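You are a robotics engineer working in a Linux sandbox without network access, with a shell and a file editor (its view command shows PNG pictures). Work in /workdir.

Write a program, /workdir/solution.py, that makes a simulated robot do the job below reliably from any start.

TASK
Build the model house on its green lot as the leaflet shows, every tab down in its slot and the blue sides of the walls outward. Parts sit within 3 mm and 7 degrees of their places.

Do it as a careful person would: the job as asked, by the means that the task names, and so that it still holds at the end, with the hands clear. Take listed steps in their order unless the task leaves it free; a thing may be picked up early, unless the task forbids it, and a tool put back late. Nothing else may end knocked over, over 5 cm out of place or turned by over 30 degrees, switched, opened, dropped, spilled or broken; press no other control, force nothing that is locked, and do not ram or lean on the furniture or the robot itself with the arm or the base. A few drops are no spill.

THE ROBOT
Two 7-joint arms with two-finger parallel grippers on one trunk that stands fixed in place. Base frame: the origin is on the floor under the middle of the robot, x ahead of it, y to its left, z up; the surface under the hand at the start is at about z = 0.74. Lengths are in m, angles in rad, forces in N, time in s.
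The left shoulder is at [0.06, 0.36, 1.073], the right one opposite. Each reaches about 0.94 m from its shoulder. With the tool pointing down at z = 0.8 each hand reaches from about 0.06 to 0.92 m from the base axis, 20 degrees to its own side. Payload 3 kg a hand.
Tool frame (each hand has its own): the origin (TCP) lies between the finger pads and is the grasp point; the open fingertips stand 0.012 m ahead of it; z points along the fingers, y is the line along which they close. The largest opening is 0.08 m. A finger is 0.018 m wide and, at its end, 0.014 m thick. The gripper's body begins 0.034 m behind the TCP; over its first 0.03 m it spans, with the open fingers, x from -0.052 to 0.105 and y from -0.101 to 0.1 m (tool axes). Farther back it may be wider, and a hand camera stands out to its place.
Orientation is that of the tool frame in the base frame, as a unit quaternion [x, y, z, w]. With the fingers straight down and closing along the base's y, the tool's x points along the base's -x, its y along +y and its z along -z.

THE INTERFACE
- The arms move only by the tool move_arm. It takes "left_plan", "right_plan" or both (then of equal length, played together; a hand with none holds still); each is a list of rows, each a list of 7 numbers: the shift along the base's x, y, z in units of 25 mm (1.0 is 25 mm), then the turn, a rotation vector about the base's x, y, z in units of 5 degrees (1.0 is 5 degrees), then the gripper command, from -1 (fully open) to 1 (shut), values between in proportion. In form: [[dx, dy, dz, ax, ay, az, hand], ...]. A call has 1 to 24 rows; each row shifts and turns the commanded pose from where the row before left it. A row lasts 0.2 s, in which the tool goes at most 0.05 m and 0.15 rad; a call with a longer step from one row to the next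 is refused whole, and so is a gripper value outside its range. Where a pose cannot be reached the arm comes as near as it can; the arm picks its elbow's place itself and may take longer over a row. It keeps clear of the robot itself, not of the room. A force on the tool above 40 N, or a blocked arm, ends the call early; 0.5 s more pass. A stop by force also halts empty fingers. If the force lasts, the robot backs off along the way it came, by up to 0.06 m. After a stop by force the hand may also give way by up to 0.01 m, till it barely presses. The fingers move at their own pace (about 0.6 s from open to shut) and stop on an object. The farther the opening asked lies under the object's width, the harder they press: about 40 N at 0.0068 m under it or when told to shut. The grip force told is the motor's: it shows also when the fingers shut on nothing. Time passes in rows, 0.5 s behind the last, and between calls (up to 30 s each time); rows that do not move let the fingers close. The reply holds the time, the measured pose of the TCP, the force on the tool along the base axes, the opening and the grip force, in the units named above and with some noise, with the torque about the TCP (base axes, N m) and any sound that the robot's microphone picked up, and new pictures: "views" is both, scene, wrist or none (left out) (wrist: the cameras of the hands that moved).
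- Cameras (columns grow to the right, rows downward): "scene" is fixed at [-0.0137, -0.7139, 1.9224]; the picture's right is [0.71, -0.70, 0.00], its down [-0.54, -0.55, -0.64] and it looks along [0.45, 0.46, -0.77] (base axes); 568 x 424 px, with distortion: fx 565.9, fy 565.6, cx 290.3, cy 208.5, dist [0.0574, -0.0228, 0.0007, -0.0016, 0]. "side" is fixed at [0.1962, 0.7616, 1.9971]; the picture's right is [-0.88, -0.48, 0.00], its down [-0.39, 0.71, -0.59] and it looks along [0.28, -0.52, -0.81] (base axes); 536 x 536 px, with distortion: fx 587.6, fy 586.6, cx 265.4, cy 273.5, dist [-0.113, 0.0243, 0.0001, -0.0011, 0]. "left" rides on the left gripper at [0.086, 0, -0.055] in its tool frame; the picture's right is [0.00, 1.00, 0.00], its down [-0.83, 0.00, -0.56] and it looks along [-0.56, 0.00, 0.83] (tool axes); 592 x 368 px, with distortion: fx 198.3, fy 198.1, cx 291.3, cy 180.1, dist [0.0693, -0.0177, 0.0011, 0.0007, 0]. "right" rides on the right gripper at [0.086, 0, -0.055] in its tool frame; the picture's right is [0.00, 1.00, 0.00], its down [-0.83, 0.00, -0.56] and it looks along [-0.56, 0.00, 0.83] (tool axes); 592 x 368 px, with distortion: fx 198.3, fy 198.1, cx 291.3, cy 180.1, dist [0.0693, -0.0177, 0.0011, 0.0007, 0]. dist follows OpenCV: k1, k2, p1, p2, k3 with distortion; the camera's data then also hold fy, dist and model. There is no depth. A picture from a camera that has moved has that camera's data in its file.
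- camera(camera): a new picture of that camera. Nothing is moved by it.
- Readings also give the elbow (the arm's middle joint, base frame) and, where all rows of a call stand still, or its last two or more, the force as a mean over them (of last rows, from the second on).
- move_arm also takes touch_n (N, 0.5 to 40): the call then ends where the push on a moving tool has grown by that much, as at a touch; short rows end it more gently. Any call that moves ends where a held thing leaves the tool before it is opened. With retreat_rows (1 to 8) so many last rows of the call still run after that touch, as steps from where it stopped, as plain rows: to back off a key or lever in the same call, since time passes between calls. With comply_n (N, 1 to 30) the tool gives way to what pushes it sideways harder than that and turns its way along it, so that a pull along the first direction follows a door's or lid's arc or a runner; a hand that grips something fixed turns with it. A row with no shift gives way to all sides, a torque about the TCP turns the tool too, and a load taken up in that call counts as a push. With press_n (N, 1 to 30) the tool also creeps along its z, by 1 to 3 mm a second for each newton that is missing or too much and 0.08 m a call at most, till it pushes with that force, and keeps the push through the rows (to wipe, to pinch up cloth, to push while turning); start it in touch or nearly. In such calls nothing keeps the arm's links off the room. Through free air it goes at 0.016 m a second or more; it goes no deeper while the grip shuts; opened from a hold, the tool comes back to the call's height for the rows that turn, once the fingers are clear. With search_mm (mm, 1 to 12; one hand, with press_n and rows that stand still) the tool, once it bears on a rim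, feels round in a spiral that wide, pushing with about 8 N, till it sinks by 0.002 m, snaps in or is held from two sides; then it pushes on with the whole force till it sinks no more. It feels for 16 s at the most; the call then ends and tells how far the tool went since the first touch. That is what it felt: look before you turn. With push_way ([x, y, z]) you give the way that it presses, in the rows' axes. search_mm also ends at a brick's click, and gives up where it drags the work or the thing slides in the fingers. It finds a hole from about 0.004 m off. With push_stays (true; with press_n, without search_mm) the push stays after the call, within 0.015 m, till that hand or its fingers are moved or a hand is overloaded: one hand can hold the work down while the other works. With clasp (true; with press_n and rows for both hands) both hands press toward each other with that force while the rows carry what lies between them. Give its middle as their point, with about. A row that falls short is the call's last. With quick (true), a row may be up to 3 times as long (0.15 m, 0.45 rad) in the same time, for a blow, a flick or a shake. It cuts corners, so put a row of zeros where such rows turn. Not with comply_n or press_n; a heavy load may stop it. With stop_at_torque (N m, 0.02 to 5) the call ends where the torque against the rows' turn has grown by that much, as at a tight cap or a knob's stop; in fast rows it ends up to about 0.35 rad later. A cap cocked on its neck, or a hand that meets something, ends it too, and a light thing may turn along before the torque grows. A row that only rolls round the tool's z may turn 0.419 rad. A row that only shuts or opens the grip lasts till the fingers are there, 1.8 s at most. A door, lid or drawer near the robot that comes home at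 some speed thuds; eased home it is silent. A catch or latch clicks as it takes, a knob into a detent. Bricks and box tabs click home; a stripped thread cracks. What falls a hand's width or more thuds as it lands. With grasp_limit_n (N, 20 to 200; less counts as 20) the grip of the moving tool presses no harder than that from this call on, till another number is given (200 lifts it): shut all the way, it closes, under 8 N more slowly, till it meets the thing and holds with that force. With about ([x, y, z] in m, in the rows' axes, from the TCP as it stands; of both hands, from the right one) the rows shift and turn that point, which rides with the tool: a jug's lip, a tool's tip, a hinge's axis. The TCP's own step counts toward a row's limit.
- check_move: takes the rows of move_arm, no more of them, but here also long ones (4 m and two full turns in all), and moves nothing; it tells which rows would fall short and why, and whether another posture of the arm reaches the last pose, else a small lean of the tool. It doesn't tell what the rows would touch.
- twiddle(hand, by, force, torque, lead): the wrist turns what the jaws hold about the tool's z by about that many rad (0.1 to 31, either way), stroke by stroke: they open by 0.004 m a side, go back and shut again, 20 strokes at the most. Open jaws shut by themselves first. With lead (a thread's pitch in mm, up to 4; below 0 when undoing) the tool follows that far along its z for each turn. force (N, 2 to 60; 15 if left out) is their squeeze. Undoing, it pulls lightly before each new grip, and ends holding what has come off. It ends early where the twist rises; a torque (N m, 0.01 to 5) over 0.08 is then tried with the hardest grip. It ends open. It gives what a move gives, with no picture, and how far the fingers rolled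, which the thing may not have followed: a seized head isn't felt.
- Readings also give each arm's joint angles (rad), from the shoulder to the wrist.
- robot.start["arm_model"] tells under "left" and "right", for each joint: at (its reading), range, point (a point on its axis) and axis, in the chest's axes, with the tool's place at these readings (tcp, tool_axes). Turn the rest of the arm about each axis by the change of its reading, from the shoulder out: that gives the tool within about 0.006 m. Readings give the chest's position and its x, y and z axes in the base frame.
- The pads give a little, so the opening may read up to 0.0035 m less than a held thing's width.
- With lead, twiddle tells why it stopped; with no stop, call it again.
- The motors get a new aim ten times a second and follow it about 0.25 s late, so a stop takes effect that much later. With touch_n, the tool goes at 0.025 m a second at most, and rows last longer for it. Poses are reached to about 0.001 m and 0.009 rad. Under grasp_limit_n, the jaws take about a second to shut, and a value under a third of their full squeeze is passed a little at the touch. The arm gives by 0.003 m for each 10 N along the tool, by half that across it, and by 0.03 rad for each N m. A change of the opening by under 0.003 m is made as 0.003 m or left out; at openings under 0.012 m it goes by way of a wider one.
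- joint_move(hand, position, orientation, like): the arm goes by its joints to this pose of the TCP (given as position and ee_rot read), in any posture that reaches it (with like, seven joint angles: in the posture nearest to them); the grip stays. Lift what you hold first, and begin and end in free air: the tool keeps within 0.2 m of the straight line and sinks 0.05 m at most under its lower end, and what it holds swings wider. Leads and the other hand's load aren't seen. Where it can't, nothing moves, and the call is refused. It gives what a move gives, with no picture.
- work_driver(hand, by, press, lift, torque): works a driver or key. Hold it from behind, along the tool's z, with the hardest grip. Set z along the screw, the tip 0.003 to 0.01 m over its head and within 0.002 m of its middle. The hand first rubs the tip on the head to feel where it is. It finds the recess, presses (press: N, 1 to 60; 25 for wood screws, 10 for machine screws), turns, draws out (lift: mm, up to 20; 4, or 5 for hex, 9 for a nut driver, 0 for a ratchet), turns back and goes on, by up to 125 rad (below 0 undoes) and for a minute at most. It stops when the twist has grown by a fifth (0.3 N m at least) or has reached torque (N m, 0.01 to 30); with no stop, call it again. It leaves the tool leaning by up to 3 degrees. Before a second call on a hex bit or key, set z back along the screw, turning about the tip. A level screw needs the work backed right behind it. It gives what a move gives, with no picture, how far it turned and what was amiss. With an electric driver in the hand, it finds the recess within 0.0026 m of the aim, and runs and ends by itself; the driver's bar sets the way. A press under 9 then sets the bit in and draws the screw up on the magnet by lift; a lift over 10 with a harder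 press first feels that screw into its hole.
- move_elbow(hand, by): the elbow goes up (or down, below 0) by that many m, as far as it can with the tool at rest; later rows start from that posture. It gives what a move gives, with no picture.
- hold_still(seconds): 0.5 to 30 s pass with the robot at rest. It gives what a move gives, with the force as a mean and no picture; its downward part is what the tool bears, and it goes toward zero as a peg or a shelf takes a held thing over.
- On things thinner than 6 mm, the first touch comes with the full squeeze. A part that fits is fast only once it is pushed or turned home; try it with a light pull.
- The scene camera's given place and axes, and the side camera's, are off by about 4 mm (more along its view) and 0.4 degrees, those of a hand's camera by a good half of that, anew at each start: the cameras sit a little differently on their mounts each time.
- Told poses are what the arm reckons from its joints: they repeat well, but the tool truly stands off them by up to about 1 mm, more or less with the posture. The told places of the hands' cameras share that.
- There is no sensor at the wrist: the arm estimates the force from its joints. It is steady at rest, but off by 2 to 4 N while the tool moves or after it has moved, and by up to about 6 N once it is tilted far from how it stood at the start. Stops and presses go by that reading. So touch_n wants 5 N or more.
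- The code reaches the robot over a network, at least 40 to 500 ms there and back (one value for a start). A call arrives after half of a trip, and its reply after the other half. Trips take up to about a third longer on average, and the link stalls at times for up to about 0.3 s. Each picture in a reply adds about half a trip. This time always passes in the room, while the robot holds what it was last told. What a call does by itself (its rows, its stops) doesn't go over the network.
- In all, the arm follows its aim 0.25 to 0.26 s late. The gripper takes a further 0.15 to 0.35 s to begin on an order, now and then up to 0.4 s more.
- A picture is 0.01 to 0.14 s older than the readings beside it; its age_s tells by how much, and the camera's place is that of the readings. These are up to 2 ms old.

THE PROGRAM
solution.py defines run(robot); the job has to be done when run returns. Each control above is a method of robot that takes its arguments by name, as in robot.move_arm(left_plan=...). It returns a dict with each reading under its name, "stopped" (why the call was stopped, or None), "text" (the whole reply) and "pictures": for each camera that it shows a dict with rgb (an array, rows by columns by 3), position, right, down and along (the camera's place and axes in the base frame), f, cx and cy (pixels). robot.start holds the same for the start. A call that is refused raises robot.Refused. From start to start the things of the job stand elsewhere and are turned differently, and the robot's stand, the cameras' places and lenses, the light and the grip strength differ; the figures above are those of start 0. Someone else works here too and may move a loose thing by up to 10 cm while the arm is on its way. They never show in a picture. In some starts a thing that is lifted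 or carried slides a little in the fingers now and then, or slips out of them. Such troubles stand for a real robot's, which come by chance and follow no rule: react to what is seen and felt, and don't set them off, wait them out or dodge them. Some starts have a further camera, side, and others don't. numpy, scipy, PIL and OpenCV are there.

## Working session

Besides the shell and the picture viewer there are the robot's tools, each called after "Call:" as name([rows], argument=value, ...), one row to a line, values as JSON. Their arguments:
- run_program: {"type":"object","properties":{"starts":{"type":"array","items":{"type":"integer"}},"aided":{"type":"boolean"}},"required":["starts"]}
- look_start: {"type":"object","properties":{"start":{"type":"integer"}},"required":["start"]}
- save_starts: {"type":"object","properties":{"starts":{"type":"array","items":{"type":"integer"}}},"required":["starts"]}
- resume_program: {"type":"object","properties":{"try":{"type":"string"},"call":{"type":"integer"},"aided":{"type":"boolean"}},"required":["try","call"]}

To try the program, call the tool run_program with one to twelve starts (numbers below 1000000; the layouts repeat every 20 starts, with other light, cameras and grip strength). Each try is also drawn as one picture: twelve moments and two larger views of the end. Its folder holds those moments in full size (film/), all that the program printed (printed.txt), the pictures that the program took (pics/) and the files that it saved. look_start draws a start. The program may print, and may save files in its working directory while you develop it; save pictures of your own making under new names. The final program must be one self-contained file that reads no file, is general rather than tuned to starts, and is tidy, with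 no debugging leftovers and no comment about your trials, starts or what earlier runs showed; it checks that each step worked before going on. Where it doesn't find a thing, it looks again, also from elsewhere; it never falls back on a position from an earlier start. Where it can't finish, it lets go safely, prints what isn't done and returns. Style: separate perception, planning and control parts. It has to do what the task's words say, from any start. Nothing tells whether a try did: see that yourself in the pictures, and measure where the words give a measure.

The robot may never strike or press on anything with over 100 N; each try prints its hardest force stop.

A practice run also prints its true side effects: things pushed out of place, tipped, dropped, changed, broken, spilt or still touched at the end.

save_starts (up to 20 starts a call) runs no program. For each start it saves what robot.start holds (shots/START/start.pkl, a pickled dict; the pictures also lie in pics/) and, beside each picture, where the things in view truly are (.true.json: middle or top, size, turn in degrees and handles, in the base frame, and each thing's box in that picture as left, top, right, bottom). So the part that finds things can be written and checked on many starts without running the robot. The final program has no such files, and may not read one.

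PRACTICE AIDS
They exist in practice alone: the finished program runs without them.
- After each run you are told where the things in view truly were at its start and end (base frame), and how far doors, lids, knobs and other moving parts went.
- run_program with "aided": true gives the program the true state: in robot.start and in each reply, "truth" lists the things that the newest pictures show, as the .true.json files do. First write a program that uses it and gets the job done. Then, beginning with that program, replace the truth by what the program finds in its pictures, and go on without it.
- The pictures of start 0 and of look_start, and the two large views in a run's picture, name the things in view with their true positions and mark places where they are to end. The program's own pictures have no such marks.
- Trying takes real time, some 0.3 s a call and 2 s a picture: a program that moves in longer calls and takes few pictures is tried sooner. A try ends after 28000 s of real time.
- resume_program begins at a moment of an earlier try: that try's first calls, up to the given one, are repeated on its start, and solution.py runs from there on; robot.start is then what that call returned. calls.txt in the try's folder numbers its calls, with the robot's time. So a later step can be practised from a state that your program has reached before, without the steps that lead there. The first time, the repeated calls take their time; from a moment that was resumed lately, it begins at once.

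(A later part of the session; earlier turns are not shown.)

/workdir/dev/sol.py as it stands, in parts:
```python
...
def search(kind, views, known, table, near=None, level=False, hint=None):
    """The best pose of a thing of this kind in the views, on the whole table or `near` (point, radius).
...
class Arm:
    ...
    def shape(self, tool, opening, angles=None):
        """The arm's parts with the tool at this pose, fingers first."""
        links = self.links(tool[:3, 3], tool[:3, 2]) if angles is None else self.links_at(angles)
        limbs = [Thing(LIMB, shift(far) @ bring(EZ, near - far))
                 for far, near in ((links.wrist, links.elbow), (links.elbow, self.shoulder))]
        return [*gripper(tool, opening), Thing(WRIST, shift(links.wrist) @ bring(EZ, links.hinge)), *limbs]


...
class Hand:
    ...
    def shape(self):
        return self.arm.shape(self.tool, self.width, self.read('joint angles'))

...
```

```bash
cd /workdir/dev; grep "^ 1\(34\|40\|49\|57\|60\) .*fit_with" ../runs/012_start8/log.txt | cut -c18-250; python see.py 012_start8 1.6 940 560 3 134 157 2>&1 | tail -3; python - <<'E'
import cv2,numpy as np
a=cv2.imread('/workdir/v/a.png'); w=a.shape[1]//2; cv2.imwrite('/workdir/v/a.png',np.vstack([a[:,:w],a[:,w:]]))
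E
```

```text
 fit_with_lot part c2.3 e0.48 n11606 BAD lot c2.7 e0.91 n33342 ok dlot [-0.9 -0.9  0.2] [-0.   0.  -0.1] seat [  3.8 -14.5  21.6] [ 0.1 -0.   0.3] slack ['[ 0.1 -0.5 -0.7] [0.1 0.1 0. ]']
 fit_with_lot part c2.2 e0.79 n10885 ok lot c2.7 e0.93 n44992 ok dlot [0.1 0.3 0.1] [-0.  0. -0.] seat [-3.8 -0.9  0.2] [-0.2  1.7  0.3] slack ['[ 0.2 -0.2 -0.4] [0.1 0.1 0. ]']
 fit_with_lot part c2.4 e0.80 n17966 ok lot c2.7 e0.94 n26346 ok dlot [-0.5 -0.1 -0.1] [-0.  0. -0.] seat [ -0.6 -14.3  27.8] [-0.   2.4 -0.1] slack ['[ 0.5 -0.2 -0.4] [0.  0.1 0. ]']
 fit_with_lot part c2.4 e0.41 n13957 BAD lot c2.8 e0.93 n43426 ok dlot [-0.1  0.2 -0.1] [0. 0. 0.] seat [-0.1 -0.6 -0.2] [-0.2 -0.1 -0.1] slack ['[ 0.7 -0.1 -0.3] [0.  0.1 0. ]']
 fit_with_lot part c2.1 e0.49 n17525 BAD lot c2.8 e0.92 n33819 ok dlot [0.1 0.  0.1] [0. 0. 0.] seat [-0.2 -0.3 21.4] [-0.2 -0.3 -0.1] slack ['[ 0.5  0.  -0.2] [0.  0.1 0. ]']
```

View /workdir/v/a.png

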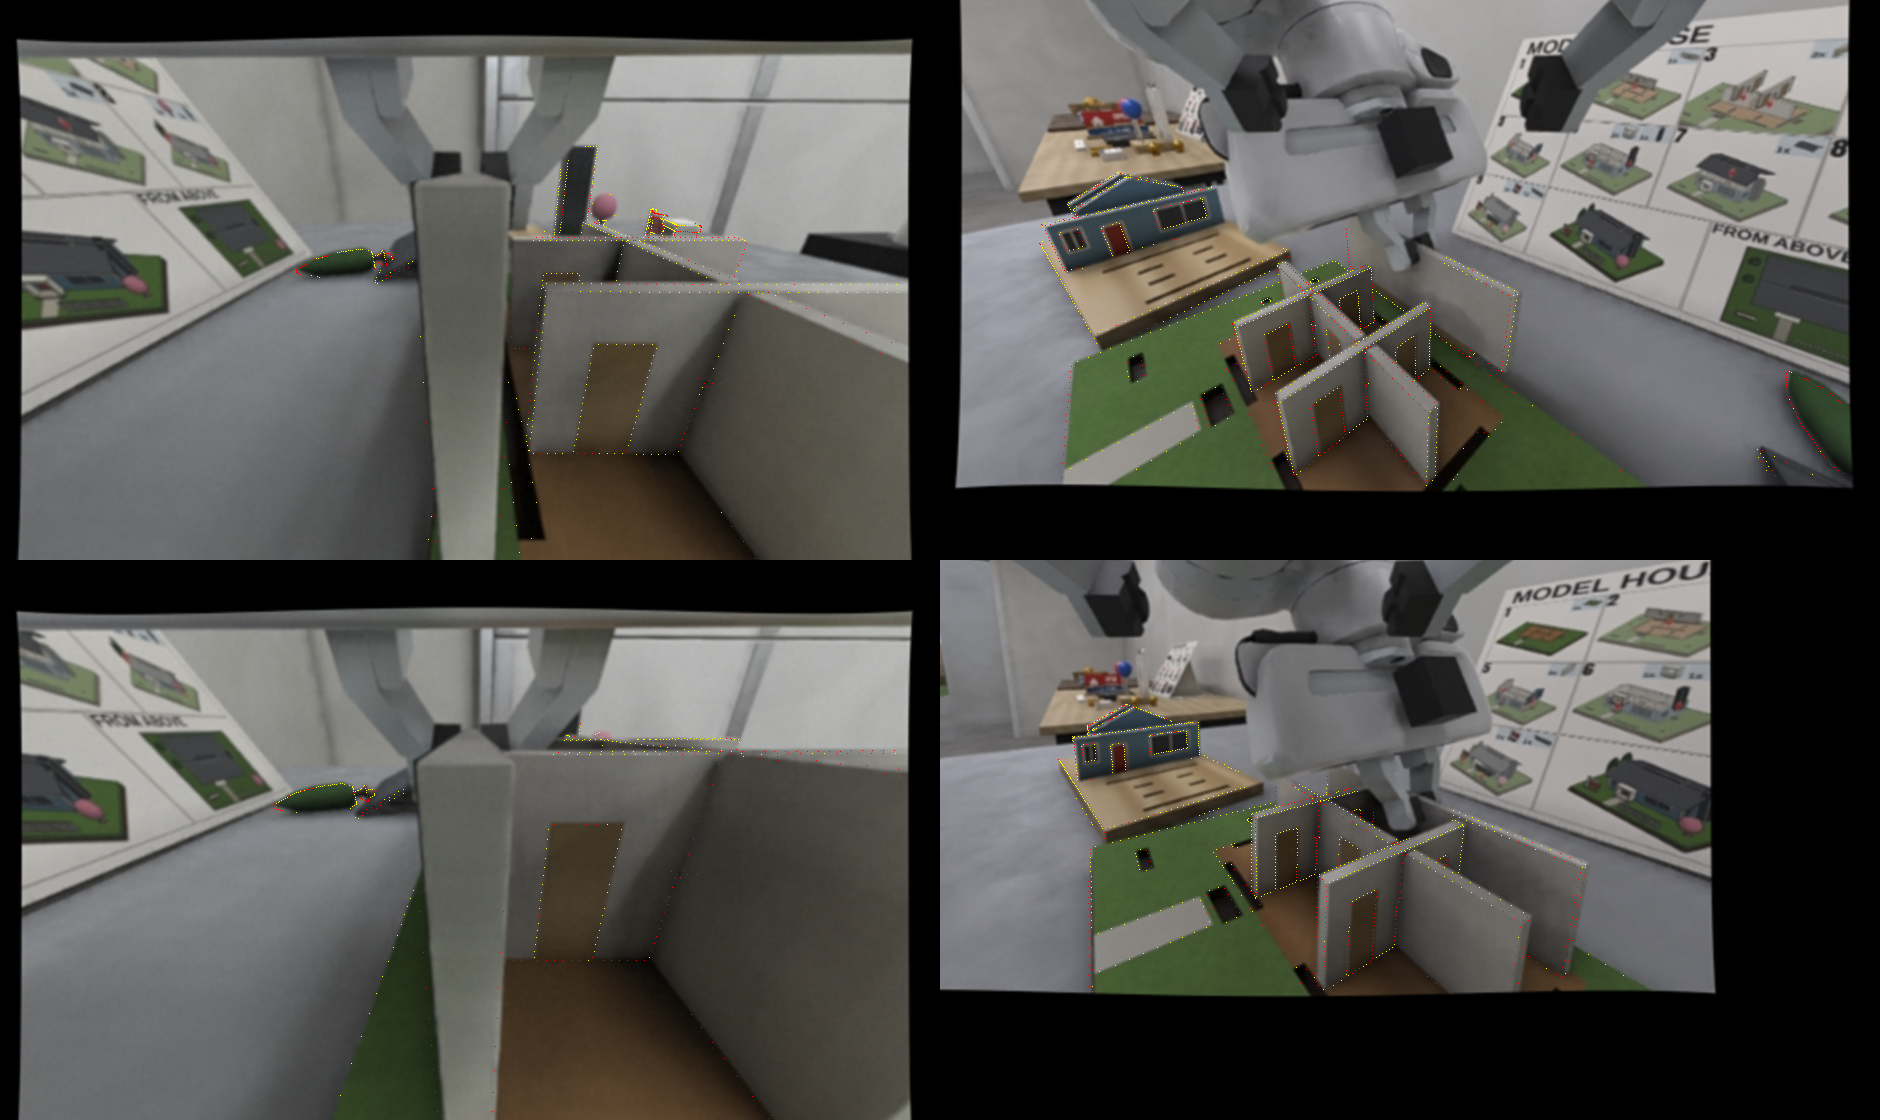

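```bash
cd /workdir; cat > dev/stats.py <<'E'
"""stats.py RUNPREFIX: per kind: installs, lowers, presses, handovers, worst fits"""
import sys,glob,re,collections
C=collections.defaultdict(collections.Counter); E=collections.defaultdict(list); T=collections.Counter()
for f in sorted(sum([glob.glob('/workdir/runs/%s_*/log.txt'%a) for a in sys.argv[1:]],[])):
    k=None; seen=set(); s=f.split('start')[1].split('/')[0]
    for l in open(f):
        b=l[16:].strip(); w=b.split()[0] if b else ''
        if w=='install': k=b[8:]
        if w=='mend': k=None
        if w=='inspect' and b!='inspect []': print(s,b)
        if w=='STOPPED' and 'left the tool' not in b: print(s,b[:150])
        if not k: continue
        if w in('lower','press','hand_over','put_down','shove','grope','pick_up','insert','winding','hunt'): C[k][w]+=1
        if w=='feel' and 'TOUCH' in b: C[k]['touch']+=1
        if w in('fit_in_hand','confirm','search'):
            m=re.search(r' e([\d.]+) ',b)
            if m and (w!='search' or k in b): E[k,w].append(float(m[1]))
        if 'BAD' in b and w!='search': C[k]['BAD']+=1
for k,c in C.items(): print('%-12s'%k,' '.join('%s%d'%x for x in sorted(c.items())),'|',' '.join('%s %.2f/%.2f'%(w[:6],min(E[k,w]),sorted(E[k,w])[len(E[k,w])//2]) for w in('search','confirm','fit_in_hand') if E[k,w]))
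E
python dev/stats.py 012
```

```text
hall wall    insert12 lower12 pick_up12 | search 0.79/0.85 confir 0.84/0.91 fit_in 0.79/0.85
cross wall   insert25 lower24 pick_up24 | search 0.75/0.85 confir 0.85/0.99 fit_in 0.73/0.88
window wall  BAD5 hand_over1 insert16 lower15 pick_up12 touch3 | search 0.83/0.89 confir 0.91/0.98 fit_in 0.33/0.88
door wall    insert17 lower12 pick_up12 touch1 | search 0.76/0.86 confir 0.94/0.99 fit_in 0.81/0.91
gable        hand_over1 insert25 lower24 pick_up25 | search 0.69/0.85 confir 0.81/0.93 fit_in 0.81/0.91
porch        BAD1 insert12 lower12 pick_up13 put_down1 winding1 | search 0.65/0.73 confir 0.58/0.83 fit_in 0.58/0.86
chimney      insert12 lower12 pick_up12 | search 0.77/0.88 confir 0.82/0.93 fit_in 0.66/0.84
roof         insert11 lower10 pick_up13 put_down2 shove25 | search 0.65/0.75 confir 0.68/0.78 fit_in 0.72/0.80
cherry tree  BAD3 hand_over3 insert15 lower15 pick_up13 touch4 | search 0.72/0.88 confir 0.47/0.85 fit_in 0.59/0.85
cypress      BAD29 hand_over21 insert22 lower24 pick_up21 press1 shove2 touch4 winding3 | search 0.69/0.79 confir 0.69/0.80 fit_in 0.00/0.71
sign         hand_over1 insert10 lower10 pick_up12 put_down2 touch1 | search 0.64/0.69 confir 0.57/0.68 fit_in 0.58/0.66
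fence        BAD2 insert11 lower18 pick_up10 shove1 touch1 | search 0.57/0.66 confir 0.60/0.81 fit_in 0.71/0.79
```

```bash
cd /workdir && wc -l src/* && cat src/d_planning*
```

```text
   210 src/a_geometry.py
   324 src/b_kit.py
   779 src/c_perception.py
   727 src/d_planning.py
   199 src/e_control.py
   501 src/f_job.py
  2740 total


# =============================================================================================
# Planning
# =============================================================================================

MARGINS = {FINGER: 0.8 * MM, PALM: 2.5 * MM, WRIST: 10 * MM, LIMB: 10 * MM}
WIDEST = 79 * MM
BACK_OFF = 45 * MM
ARM_BERTH = 12 * MM
LEEWAY = 1.8 * MM


class Setback(Exception):
    """Something did not go as planned; the step is taken up again from what is then seen."""


class Impasse(Exception):
    """The job cannot be taken any further."""


class Arm:
    """Reach and shape of one arm, taken to work with its elbow up."""
    HAND_BALLS = np.array([(0, 85, -67), (0, -85, -67), (93, 0, -67), (0, 0, -134)]) * MM
    BALL_RADII = np.array([37, 37, 25, 88, 80, 68, 68, 68]) * MM

    def __init__(self, name, start):
        model = start['arm_model'][name]
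        points, axes = np.array(model['point']), np.array(model['axis'])
        hand = np.array(model['tcp']) - points[4]
        self.name, self.first_angles = name, np.array(model['at'])
        self.points, self.axes = start['chest position'] + points @ start['chest axes'], axes @ start['chest axes']
        self.shoulder = self.points[0]
        self.upper, self.fore = np.linalg.norm([points[3] - points[0], points[4] - points[3]], axis=1)
        self.kink = np.arccos(abs(unit(points[4] - points[3]) @ axes[4]))
        self.hand_length, self.wrist_offset = abs(hand @ axes[6]), np.linalg.norm(np.cross(hand, axes[6]))
        self.roll_middle = -np.mean(model['range'][6]) * (axes[6] @ model['tool_axes'][2])
        self.roll_limit = np.ptp(model['range'][6]) / 2
        self.side = np.sign(self.shoulder[1])
        self.parking = shift(0.36, 0.5 * self.side, 1.1) @ turn(EY, np.pi)
        self.parked = self.shape(self.parking, WIDEST)

    def links(self, positions, along):
        """Wrist, elbow and wrist angles with the tool at these positions, pointing along these directions."""
        heel = positions - self.hand_length * along
        forearm = unit(unit(heel - self.shoulder) - 0.6 * EZ)
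        untwisted = np.cross(unit(np.cross(heel - self.shoulder, EZ)), along)
        for _ in range(4):
            aslant = forearm - dot(forearm, along)[..., None] * along
            overbent = (dot(aslant, untwisted) < 0) & (dot(forearm, along) > 0.85)
            outward = unit(np.where(overbent[..., None], -aslant, aslant) + 0.03 * untwisted)
            wrist = heel - self.wrist_offset * outward
            stretch = np.linalg.norm(wrist - self.shoulder, axis=-1, keepdims=True)
            line = (wrist - self.shoulder) / stretch
            up = unit(EZ - line * line[..., 2:])
            rise, dip = [np.arccos(np.clip((a ** 2 + stretch ** 2 - b ** 2) / (2 * a * stretch), -1, 1))
                         for a, b in ((self.upper, self.fore), (self.fore, self.upper))]
            forearm = np.cos(dip + self.kink) * line - np.sin(dip + self.kink) * up
        hinge = np.cross(outward, along)
        return SimpleNamespace(
            wrist=wrist, elbow=self.shoulder + self.upper * (np.cos(rise) * line + np.sin(rise) * up), hinge=hinge,
            outward=outward, spare=self.upper + self.fore - stretch[..., 0],
            bend=np.arctan2(dot(forearm, outward), dot(forearm, along)),
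            twist=np.arccos(np.clip(dot(np.cross(up, line), hinge), -1, 1)))

    def links_at(self, angles):
        """Wrist, elbow and the wrist's hinge at these joint angles."""
        moved = [np.eye(4)]
        for point, axis, change in zip(self.points, self.axes, angles - self.first_angles):
            moved.append(moved[-1] @ shift(point) @ turn(axis, change) @ shift(-point))
        return SimpleNamespace(wrist=apply(moved[5], self.points[5]), elbow=apply(moved[3], self.points[3]),
                               hinge=moved[5][:3, :3] @ self.axes[5])

    def plain_posture(self, tool):
        """Joint angles like those at the start, with the whole arm turned toward the tool."""
        way, angles = tool[:3, 3] - self.shoulder, self.first_angles * (1, 1, 0, 1, 0, 1, 1)
        angles[0] = np.arctan2(way[1], way[0]) * self.axes[0, 2]
        return angles

    def roll(self, tools, links):
        """The last joint's angle from the middle of its range."""
        side = tools[..., :3, 0]
        angle = np.arctan2(-dot(side, links.hinge), -dot(side, links.outward))
        return (angle - self.roll_middle + np.pi) % (2 * np.pi) - np.pi

    def strain(self, tools):
        """How awkward these tool poses are for the arm; infinite where it cannot take them."""
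        links = self.links(tools[..., :3, 3], tools[..., :3, 2])
        roll = np.abs(self.roll(tools, links)) / self.roll_limit
        way = links.wrist - self.shoulder
        inward = np.arctan2(-self.side * way[..., 1], way[..., 0])
        able = ((links.spare > 0.006) & (links.spare < 0.485) & (links.bend > -0.45) & (links.bend < 2.7)
                & (links.twist < np.where(links.bend > 0.15, 2.0, 0.5)) & (roll < 0.93)
                & (links.wrist[..., 0] > 0.2) & (inward < 64 * DEG))
        strain = (1.5 * np.exp(-np.abs(links.spare) / 0.015) + np.exp((links.spare - 0.46) / 0.04)
                  + np.exp((inward - 60 * DEG) / (7 * DEG))
                  + 2 * np.exp(-np.maximum(links.bend, 0) / 0.22) + 0.5 * links.twist ** 2 + 0.2 * roll ** 2 + 1.5 * roll ** 12)
        return np.where(able, strain, np.inf)

    def sweep(self, start, goal):
        """Tool poses on a straight line, turning the way round that the last joint allows."""
        ends = np.array([start, goal])
        rolls = self.roll(ends, self.links(ends[:, :3, 3], ends[:, :3, 2])) + self.roll_middle
        swing = max(abs(rolls[1] - rolls[0]), angle_between(start, goal))
        count = int(max(distance_between(start, goal) / 0.02, swing / 0.14)) + 1
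        share = np.arange(1, count + 1)[:, None] / count
        positions = start[:3, 3] + share * (goal[:3, 3] - start[:3, 3])
        veer = goal[:3, 2] - start[:3, 2]
        along = unit(start[:3, 2] + share * veer - 0.3 * share * (1 - share) * np.linalg.norm(veer) * EZ)
        links, angles = self.links(positions, along), rolls[0] + share * (rolls[1] - rolls[0])
        side = -np.cos(angles) * links.outward - np.sin(angles) * links.hinge
        tools = frames(np.cross(along, side), along, positions)
        return [tool for a, b in zip([start, *tools], tools) for tool in between(a, b, 0.025, 0.18)]

    def spine(self, tools):
        """The middles of balls that roughly fill the hand and the forearm, for many tool poses."""
        links = self.links(tools[:, :3, 3], tools[:, :3, 2])
        forearm = links.wrist[:, None] + np.linspace(0, 1, 4)[:, None] * (links.elbow - links.wrist)[:, None]
        return np.concatenate([self.HAND_BALLS @ tools[:, :3, :3].transpose(0, 2, 1) + tools[:, None, :3, 3], forearm], 1)

    def shape(self, tool, opening, angles=None):
        """The arm's parts with the tool at this pose, fingers first."""
        links = self.links(tool[:3, 3], tool[:3, 2]) if angles is None else self.links_at(angles)
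        limbs = [Thing(LIMB, shift(far) @ bring(EZ, near - far))
                 for far, near in ((links.wrist, links.elbow), (links.elbow, self.shoulder))]
        return [*gripper(tool, opening), Thing(WRIST, shift(links.wrist) @ bring(EZ, links.hinge)), *limbs]


def gripper(tool, opening):
    return [*fingers(tool, opening), Thing(PALM, tool)]


def backed(tool, distance):
    return tool @ shift(0, 0, -distance)


def landmarks(kind, at):
    """A few points spread over a thing, for a camera to aim at."""
    return apply(at, kind.skin.point[:40].astype(float))


class Obstacles:
    """Things to keep clear of, the table under them if one is given, and an arm to give a wider berth."""

    def __init__(self, things, table=None, arm=()):
        self.things, self.floor = [*things, *arm], table.height if table else -np.inf
        self.berths = np.repeat([0, ARM_BERTH], [len(things), len(arm)])
        self.middles = np.array([thing.middle for thing in self.things]).reshape(-1, 3)
        self.radii = np.array([thing.kind.body.radius for thing in self.things])

    def room(self, movers, plenty=6 * MM, enough=0):
        """The least clearance that the movers have beyond their margins, told between `enough` and `plenty`."""
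        least = plenty
        for mover in movers:
            body, margin = mover.kind.body, MARGINS.get(mover.kind, 0)
            least = min(least, lowest(mover.kind, mover.pose) - self.floor - margin)
            rough = body.distance(apply(inverse(mover.pose), self.middles)) - self.radii - self.berths
            for k in np.flatnonzero(rough < least + margin):
                if least < enough:
                    return least
                thing, spare = self.things[k], margin + self.berths[k]
                within = max(least + spare, 0) + 0.1 * MM
                least = min(least, gap(body, mover.pose, thing.kind.body, thing.pose, within) - spare)
        return least

    def hidden(self, points, eye):
        hidden = np.zeros(len(points), bool)
        way = points.mean(0) - eye
        nearest = eye + np.clip((self.middles - eye) @ way / (way @ way), 0, 1)[:, None] * way
        spread = np.linalg.norm(points - points.mean(0), axis=1).max()
        for k in np.flatnonzero(np.linalg.norm(self.middles - nearest, axis=1) < self.radii + spread):
            inward = inverse(self.things[k].pose)
            hidden |= self.things[k].kind.body.hides(apply(inward, points), apply(inward, eye), 1 * MM)
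        return hidden


def arms_clear(one, other):
    """Whether two arms' shapes keep well apart, leaving aside how close their grippers come to each other."""
    return min(Obstacles(a[3:]).room(b[2:], 0.015) for a, b in ((one, other), (other, one))) >= 0.015


class Grasps:
    """Ways to hold a part: tool poses in its frame, the widths held, and what speaks against each."""

    # Points on the gripper's leading surfaces; the last column tells which finger they ride with.
    PROBES = np.array(
        [(x, y, -34, 0) for x in (-17, 17) for y in range(-100, 101, 10)]
        + [(*corner, 0) for corner in box(17, 101, (-100, -100)) [::2] + box((-52, 110), 15, (-80, -48))]
        + [(x, side * y, z, side) for side in (-1, 1) for x in (-9, 9) for y, z in ((3, 12), (17, 12), (29, -22))],
        np.float32)

    def __init__(self, poses, widths, costs):
        self.poses, self.widths, self.costs = np.array(poses), np.array(widths), np.array(costs)

    def unlike(self, failed):
        """The same grasps, with those marked down that are like the failed ones."""
        costs = self.costs.copy()
        for grasp in failed:
            apart = (self.poses - grasp)[:, :3] / (0.6, 0.6, 0.6, 12 * MM)
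            costs += 1.5 * np.exp(-(apart ** 2).sum((1, 2)))
        return Grasps(self.poses, self.widths, costs)

    def probes(self, tools, chosen):
        points = self.PROBES[:, :3] * np.float32(MM) + (
            self.widths[chosen, None] / 2 * self.PROBES[:, 3])[..., None].astype(np.float32) * EY.astype(np.float32)
        tools = tools.astype(np.float32)
        return points @ tools[:, :3, :3].transpose(0, 2, 1) + tools[:, None, :3, 3]


@lru_cache(None)
def grasps_of(kind):
    poses, widths, costs = [], [], []
    weight, angles = kind.skin.point.mean(0), np.arange(24)[:, None] * 15 * DEG
    for point, axis, width in kind.grips:
        point = np.array(point) * MM
        first = EY if abs(axis[2]) > 0.99 else unit(axis * axis[2] - EZ)
        along = np.cos(angles) * first + np.sin(angles) * np.cross(axis, first)
        lever = np.linalg.norm((point - weight) * (1, 1, 0.3))
        for back in (0, 4 * MM, 8 * MM, 10.8 * MM):
            for tool in frames(axis, along, point - back * along):
                x, y, z = np.abs(apply(inverse(tool), kind.body.wire) - (0, 0, -70 * MM)).T
                if not ((x < 20 * MM) & (y < 103 * MM) & (z < 38 * MM)).any():
                    poses += [tool, tool @ HALF_TURN[1]]
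                    widths += [width * MM] * 2
                    costs += [lever / 0.025 + 0.8 * (back / 0.01) ** 2] * 2
    return Grasps(poses, widths, costs)


class Destination:
    """Poses in which a part may be let go, and what speaks against each.

    side:      where the part comes in from
    blindness: how much of it is hidden there along each of the sight lines
    twins:     further turns in which a part that is already held may take these poses
    """

    def __init__(self, seats, costs, side=np.zeros(3), blindness=np.zeros(len(SIGHT_LINES)), twins=np.eye(4)[None]):
        self.seats, self.costs = np.array(seats), np.array(costs, float)
        self.side, self.blindness, self.twins = side, blindness, twins


def in_order(costs, tries):
    """Indices of the finite costs, cheapest first."""
    order = np.argsort(costs, axis=None)[:tries]
    return zip(*np.unravel_index(order[np.isfinite(costs.take(order))], costs.shape))


def cheapest(plans, among):
    """The cheapest of the first few plans, or None."""
    return min(itertools.islice(filter(None, plans), among), key=lambda plan: plan.cost, default=None)


def is_novel(grasp, tried, limit):
    """Whether there is room for one more try, and this grasp is unlike the earlier ones."""
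    return len(tried) < limit and not any(
        distance_between(grasp, other) < 6 * MM and angle_between(grasp, other) < 0.4 for other in tried)


def tightness(room):
    return 1.5 * (1 - room / (6 * MM)) ** 2


class Transfer:
    """Plans how one part gets from where it is to a destination: in one hand, or handed to the other."""

    def __init__(self, world, arms, part, destination, failed_grasps):
        self.world, self.arms, self.part, self.destination = world, arms, part, destination
        self.scene = Obstacles(world.known(part), world.table)
        self.scenes = {arm: Obstacles(world.known(part), world.table, other.parked) for arm, other in zip(arms, arms[::-1])}
        self.relief = Relief(world.known(part), world.table)
        self.relief.heights = cv2.erode(self.relief.heights, np.ones((3, 3), np.uint8))
        self.itself = Obstacles([Thing(part.kind, np.eye(4))])
        self.grasps = grasps_of(part.kind).unlike(failed_grasps)
        for name in ('seat_costs', 'openings', 'can_pick', 'can_place', 'offers'):
            setattr(self, name, lru_cache(None)(getattr(self, name)))

    def rough_costs(self, arm, at, grasps):
        """What speaks against each grasp with the part at this pose, by the quick tests alone."""
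        tools = at @ grasps.poses
        costs = np.where(tools[:, 2, 2] < -0.4, 3.4 * (1 + tools[:, 2, 2]), np.inf)
        live = np.flatnonzero(np.isfinite(costs))
        costs[live] += arm.strain(tools[live])
        live = np.flatnonzero(np.isfinite(costs))
< truncated lines 292-465 >
...nto the open."""
        part, table, others = self.part, self.world.table, Obstacles(self.world.known(self.part))
        least = min(others.room([Thing(part.kind, shift(2 * MM * EZ) @ part.pose)]), 0) - 0.5 * MM

        def handles(at):
            return max(np.isfinite(self.rough_costs(arm, at, self.grasps)).sum() for arm in self.arms)

        def plans():
            for length, spin in itertools.product((0.03, 0.06, 0.1), ANY_TURN):
                slid = between(part.pose, shift(length * spin[:3, 0]) @ part.pose, 0.01, 1)
                if table.inset(apply(slid[-1], part.kind.body.middle)) > min(0.1, table.inset(part.middle)) and all(
                        others.room([Thing(part.kind, shift(2 * MM * EZ) @ at)]) >= least for at in slid):
                    plan = cheapest(self.pushers(spin, length), 4)
                    if plan:
                        plan.cost += 10 * length - 2 * np.log1p(handles(slid[-1]))
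                        yield plan

        return cheapest(plans(), 16)

    def pushers(self, spin, length):
        """Tool poses behind the part, lowest first, from which it can be pushed along the x axis of `spin`."""
        points, way = apply(self.part.pose, self.part.kind.skin.point.astype(float)), spin[:3, 0]
        weight = points.mean(0)
        for tips in points[:, 2].min() + np.array([2, 6, 12, 18, 24, 32]) * MM:
            met = points[(points[:, 2] > tips + 2 * MM) & (np.abs((points - weight) @ spin[:3, 1]) < 12 * MM)]
            for arm, flip in itertools.product(self.arms, HALF_TURN) if len(met) else ():
                spot = weight + way * (((met - weight) @ way).min() - 14 * MM)
                tool = shift(spot[:2], tips + 12 * MM) @ spin @ turn(EY, np.pi) @ flip
                rooms = [self.way_room(arm, shift(share * length * way) @ tool, 0, 0.03 * EZ) for share in (0, 0.5, 1)]
                if None not in rooms and Obstacles([self.part]).room(gripper(tool, 0)) >= 0:
                    yield SimpleNamespace(arm=arm, tool=tool, stroke=length * way,
                                          cost=arm.strain(tool) + tightness(min(rooms)) + 30 * tips)


MEETING_TURNS = np.array([bring(EZ, way) @ spin for way in sphere_points(60) if way[2] < 0.2 for spin in ANY_TURN[::2]])


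def seat_on_lot(world, part, step):
    """The destination of one step of the leaflet."""
    kind, at, side = step
    stops, side = [np.eye(4), *kind.leans], world.lot.pose[:3, :2] @ side * 14 * MM
    screens, points = Obstacles(world.known(part)), landmarks(kind, shift(side + 0.024 * EZ) @ world.lot.pose @ at)
    return Destination([world.lot.pose @ at @ stop @ twin for stop in stops for twin in kind.twins],
                       np.repeat(1.5 * np.arange(len(stops)), len(kind.twins)), side,
                       np.array([screens.hidden(points, points.mean(0) + 0.11 * way).mean() for way in SIGHT_LINES]))


def wobble(kind, rest):
    """What speaks against leaving a thing in this orientation: how easily it topples, and how far."""
    corners, weight = apply(rest, kind.body.corners), apply(rest, kind.skin.point.mean(0))
    heights = [apply(other, kind.skin.point.mean(0))[2] - lowest(kind, other) for other in (rest, *kind.rests)]
    foot = corners[corners[:, 2] < corners[:, 2].min() + 0.5 * MM] - weight
    lean = np.arctan2(max(min((foot @ spin[:3, 0]).max() for spin in ANY_TURN), 0), heights[0])
    return (heights[0] - min(heights)) / (8 * MM) * np.exp(-lean / (4 * DEG))


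def ground_poses(world, part, count, *stances):
    """Poses in which a part could be left on the bare table, away from everything and the edges, and their costs."""
    table, kind = world.table, part.kind
    spots = table.grid((table.low[0] + 0.09, table.low[1] + 0.15), (0.76, table.high[1] - 0.15), 0.05).reshape(-1, 3)
    free = np.min([thing.kind.body.distance(apply(inverse(thing.pose), spots + 0.005 * EZ))
                   for thing in world.known(part)], 0) - kind.body.radius
    costs = np.linalg.norm((spots - part.middle)[:, :2], axis=1) + 5 * np.exp(-free / 0.03)
    chosen = np.argsort(costs)[:count]
    poses, drawbacks = [], []
    for rest in [*(nearest_rest(kind, rest, part.pose) for rest in kind.rests), *stances]:
        lying = np.array(ANY_TURN[::3]) @ shift(-apply(rest, kind.body.middle) * (1, 1, 0) - lowest(kind, rest) * EZ) @ rest
        poses += [shift(spots[k]) @ at for k in chosen for at in lying]
        drawbacks += [np.repeat(costs[chosen], len(lying)) + wobble(kind, rest)]
    return np.array(poses), np.concatenate(drawbacks)


def best_destination(kind, poses, costs, count):
    chosen = [k for k, in in_order(costs, count)]
    return Destination(poses[chosen], costs[chosen], twins=kind.twins[::1 + len(kind.twins) // 12]) if chosen else None


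def free_ground(world, part, count):
    """Anywhere out of the way, if it can be lying much as it does now."""
    poses, costs = ground_poses(world, part, 6, pose(part.pose[:3, :3]))
    return best_destination(part.kind, poses, costs + 2 * np.linalg.norm(poses[:, 2, :3] - part.pose[2, :3], axis=1), count)


def staging_ground(onward):
    """Places on the table from which one hand can make this transfer."""
    poses, costs = ground_poses(onward.world, onward.part, 30)
    grasps, onward_costs = onward.grasps, []
    for arm in onward.arms:
        placing = onward.seat_costs(arm, grasps) + grasps.costs
        usable = list(itertools.islice((n for k, n in in_order(placing, 400) if onward.can_place(arm, k, n)), 40))
        if usable:
            some = Grasps(grasps.poses[usable], grasps.widths[usable], placing.min(0)[usable])
            onward_costs.append([(onward.rough_costs(arm, at, some) + some.costs).min() for at in poses])
    return best_destination(onward.part.kind, poses, costs + np.min(onward_costs, 0), 80) if onward_costs else None


class Approach:
    """The last stretch of a part's way into its slot; it follows the lot wherever that is seen to be."""

    def __init__(self, world, part, seat, side):
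        self.world, self.part, self.side, self.on_lot = world, part, side, inverse(world.lot.pose) @ seat
        scene, heights = Obstacles(world.known(part), world.table), np.arange(22, 130, 4) * MM
        self.height = next((height for height in heights if scene.room(
            [Thing(part.kind, shift(side) @ seat @ shift(0, 0, height))], 9 * MM) >= 8 * MM), heights[-1])
        self.hover = shift(side) @ seat @ shift(0, 0, self.height)
        self.leaning = self.on_lot[2, 2] < np.cos(2 * DEG)

    @property
    def seat(self):
        return nearest_twin(self.part.kind, self.world.lot.pose @ self.on_lot, self.part.pose)

    @property
    def offset(self):
        """Where the part is, in the axes of its seat."""
        return (inverse(self.seat) @ self.part.pose)[:3, 3]

    def at(self, rise, aside=0):
        return shift(aside * self.side) @ self.seat @ shift(0, 0, rise)


def burdens(world, part):
    """The other parts that would be carried along or upset if this one were lifted."""
    return [other for other in world.known(part) if other in world.parts and any(
        gap(part.kind.body, shift(0, 0, lift) @ part.pose, other.kind.body, other.pose) < -1.5 * MM
        for lift in (0.006, 0.012, 0.025, 0.04))]


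def plan_press(world, arms, part):
    """A tool pose in which the shut fingertips rest on top of a part, toward its higher end."""
    crest = apply(part.pose, part.kind.body.corners[part.kind.body.corners[:, 2] > part.kind.body.high[2] - 1 * MM])
    top = crest.mean(0) + min(np.ptp(crest[:, 2]) / (6 * MM), 0.5) * (crest[crest[:, 2].argmax()] - crest.mean(0))
    tools = shift(top + 12 * MM * EZ) @ turn(EY, np.pi) @ np.array(ANY_TURN)
    costs = np.array([arm.strain(tools) for arm in arms])

    def plans():
        for a, k in in_order(costs, 48):
            scene = Obstacles(world.known(part), world.table, arms[1 - a].parked)
            room = min(scene.room(arms[a].shape(backed(tools[k], back), 0)) for back in (-8 * MM, 0.02))
            if room >= 0:
                yield SimpleNamespace(arm=arms[a], tool=tools[k], cost=costs[a, k] + tightness(room))

    return cheapest(plans(), 10)


def separation(a, b):
    return distance_between(a, b) + 0.15 * angle_between(a, b)


class Router:
    """Finds a clear way for an arm between two tool poses; load is the held part, posed in the tool's frame.

    A route is two lists of legs, each leg a list of tool poses; between the two the fingers change their opening.
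    """

    def __init__(self, arm, load, scene, start, goal, openings):
        self.arm, self.load, self.scene, self.ends, self.openings = arm, load, scene, (start, goal), openings
        self.slacks = [min(self.room(end, opening, -1), 0) - 2 * MM for end, opening in zip(self.ends, openings)]

    def room(self, tool, opening, wanted):
        load = [Thing(self.load.kind, tool @ self.load.pose)] if self.load else []
        return self.scene.room(self.arm.shape(tool, opening) + load, max(wanted, 0), wanted)

    def clear(self, tools, opening, wanted):
        return all(self.room(tool, opening, wanted) >= wanted for tool in tools)

    def plan(self):
        """The route, or None."""
        return separation(*self.ends) < 0.08 and self.winding(0) or self.overhead() or self.winding(160)

    def overhead(self):
        """The lowest way back and up, across, then down and in."""
        def legs(*stops):
            return [between(a, b, 0.015, 1) for a, b in zip(stops, stops[1:]) if distance_between(a, b) > 1e-6]

        (start, goal), (opening, new_opening), arm = self.ends, self.openings, self.arm
        feet = [[end] + [backed(end, back) for back in (0.05, 0.1) if np.isfinite(arm.strain(backed(end, back)))]
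                for end in self.ends]
        far = np.linalg.norm((goal - start)[:2, 3]) > 0.05
        bottom = max(min(start[2, 3], goal[2, 3]), self.scene.floor + (0.12 if far and not self.load else 0))
        for wanted in (0.012, 0.004) if self.load else (0.022, 0.006):
            for first, last in [self.ends] if self.load else itertools.product(*feet):
                for height in np.arange(bottom, self.scene.floor + 0.42, 0.02):
                    up, over = [shift(0, 0, max(0, height - end[2, 3])) @ end for end in (first, last)]
                    across = arm.sweep(up, over)
                    if (np.isfinite(arm.strain(np.array(across[len(across) // 4:]))).all()
                            and self.clear([*across[::-1], up], new_opening, wanted)):
                        out, down = legs(start, first, up), legs(over, last, goal)
                        if (self.clear(sum(out, []), opening, self.slacks[0])
                                and self.clear(sum(down, []), new_opening, self.slacks[1])):
                            return out, [across, *down]
                        break
        return None

    def winding(self, tries):
        """A straight way, or else one found by growing a tree of free steps from each end."""
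        early = self.clear(self.ends[:1], self.openings[1], self.slacks[0])
        opening = self.openings[1 if early else 0]

        def fits(tool):
            apart = np.array([separation(tool, end) for end in self.ends])
            wanted = min(0.01, *(self.slacks + 0.15 * apart))
            return (apart.min() < 0.03 or np.isfinite(self.arm.strain(tool))) and self.clear([tool], opening, wanted)

        def steps(a, b):
            return list(itertools.takewhile(fits, between(a, b, 0.008, 0.06)))

        def joins(a, b):
            return all(map(fits, between(a, b, 0.008, 0.06)))

        def grow(tree, target):
            branch = min(tree, key=lambda corners: separation(corners[-1], target))
            tree.append(branch + steps(branch[-1], target)[-1:])
            return tree[-1]

        rng, trees = np.random.default_rng(0), [[[end]] for end in self.ends]
        corners = list(self.ends) if joins(*self.ends) else None
        for side in np.arange(tries) % 2:
            if corners:
                break
            root = trees[side][rng.integers(len(trees[side]))][-1]
            stray = (rng.normal(size=6) * (1, 1, 1, 4, 4, 4) + (0, 0, 0.5, 0, 0, 0)) * rng.choice([0.02, 0.05, 0.12])
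            near = grow(trees[side], nudge(root, stray))
            far = grow(trees[1 - side], near[-1])
            if separation(near[-1], far[-1]) < 1e-5:
                corners = (near + far[-2::-1])[::1 - 2 * side]
        if not corners:
            return None
        legs, k = [], 0
        while k < len(corners) - 1:
            k = next((n for n in range(len(corners) - 1, k + 1, -1) if joins(corners[k], corners[n])), k + 1)
            legs.append([corners[k]])
        return ([], legs) if early else (legs, [])


def camera_tool(position, yaw, pitch):
    """The tool pose that puts the camera here, heading along yaw and pitched this far up from straight down."""
    axes = np.array([[0, 1, 0], [1, 0, 0], [0, 0, -1.0]]).T
    return shift(position) @ turn(EZ, yaw) @ turn(EY, -pitch) @ pose(axes) @ inverse(CAMERA_ON_TOOL)


@lru_cache(None)
def sight_poses():
    """Lines of sight onto the origin, and tool poses with the camera at the origin that look along them."""
    lines, tools, askew = [], [], []
    for azimuth, elevation, aside in itertools.product(np.arange(0, 360, 15) * DEG, np.array([24, 36, 48, 60, 74]) * DEG,
                                                       (-28 * DEG, 0, 28 * DEG)):
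        lines.append(np.r_[np.cos(elevation) * np.array([np.cos(azimuth), np.sin(azimuth)]), -np.sin(elevation)])
        tools.append(camera_tool(np.zeros(3), azimuth + aside, 104 * DEG - elevation))
        askew.append(abs(aside))
    return np.array(lines), np.array(tools), np.array(askew)


def plan_view(arm, start, points, distance, scene, screens, avoid=(), elevation=50, room=0.025, along=None):
    """A tool pose from which the camera sees these points, unlike the lines to avoid and much `along` an axis."""
    lines, tools, askew = [np.concatenate([array] * 3) for array in sight_poses()]
    ranges = np.repeat(distance * np.array([1, 1.18, 1.4]), len(lines) // 3)
    eyes = points.mean(0) - ranges[:, None] * lines
    tools[:, :3, 3] += eyes
    costs = (arm.strain(tools) + askew + 2 * (ranges / distance - 1) + (np.arcsin(-lines[:, 2]) / DEG - elevation) ** 2 / 900
             + np.linalg.norm(tools[:, :3, 3] - start[:3, 3], axis=1) + 0.1 * (3 - (tools * start)[:, :3, :3].sum((1, 2))))
    for line in avoid:
        costs += 3 * np.exp(-(np.arccos(np.clip(lines @ line, -1, 1)) / (35 * DEG)) ** 2)
    if along is not None:
        costs += 6 * np.maximum(0.7 - np.abs(lines @ along), 0)

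    def plans():
        for k, in in_order(costs, 600):
            if scene.room(arm.shape(tools[k], WIDEST), room, room) >= room:
                yield SimpleNamespace(arm=arm, tool=tools[k], cost=costs[k] + 5 * screens.hidden(points, eyes[k]).mean())

    return cheapest(plans(), 30)
```

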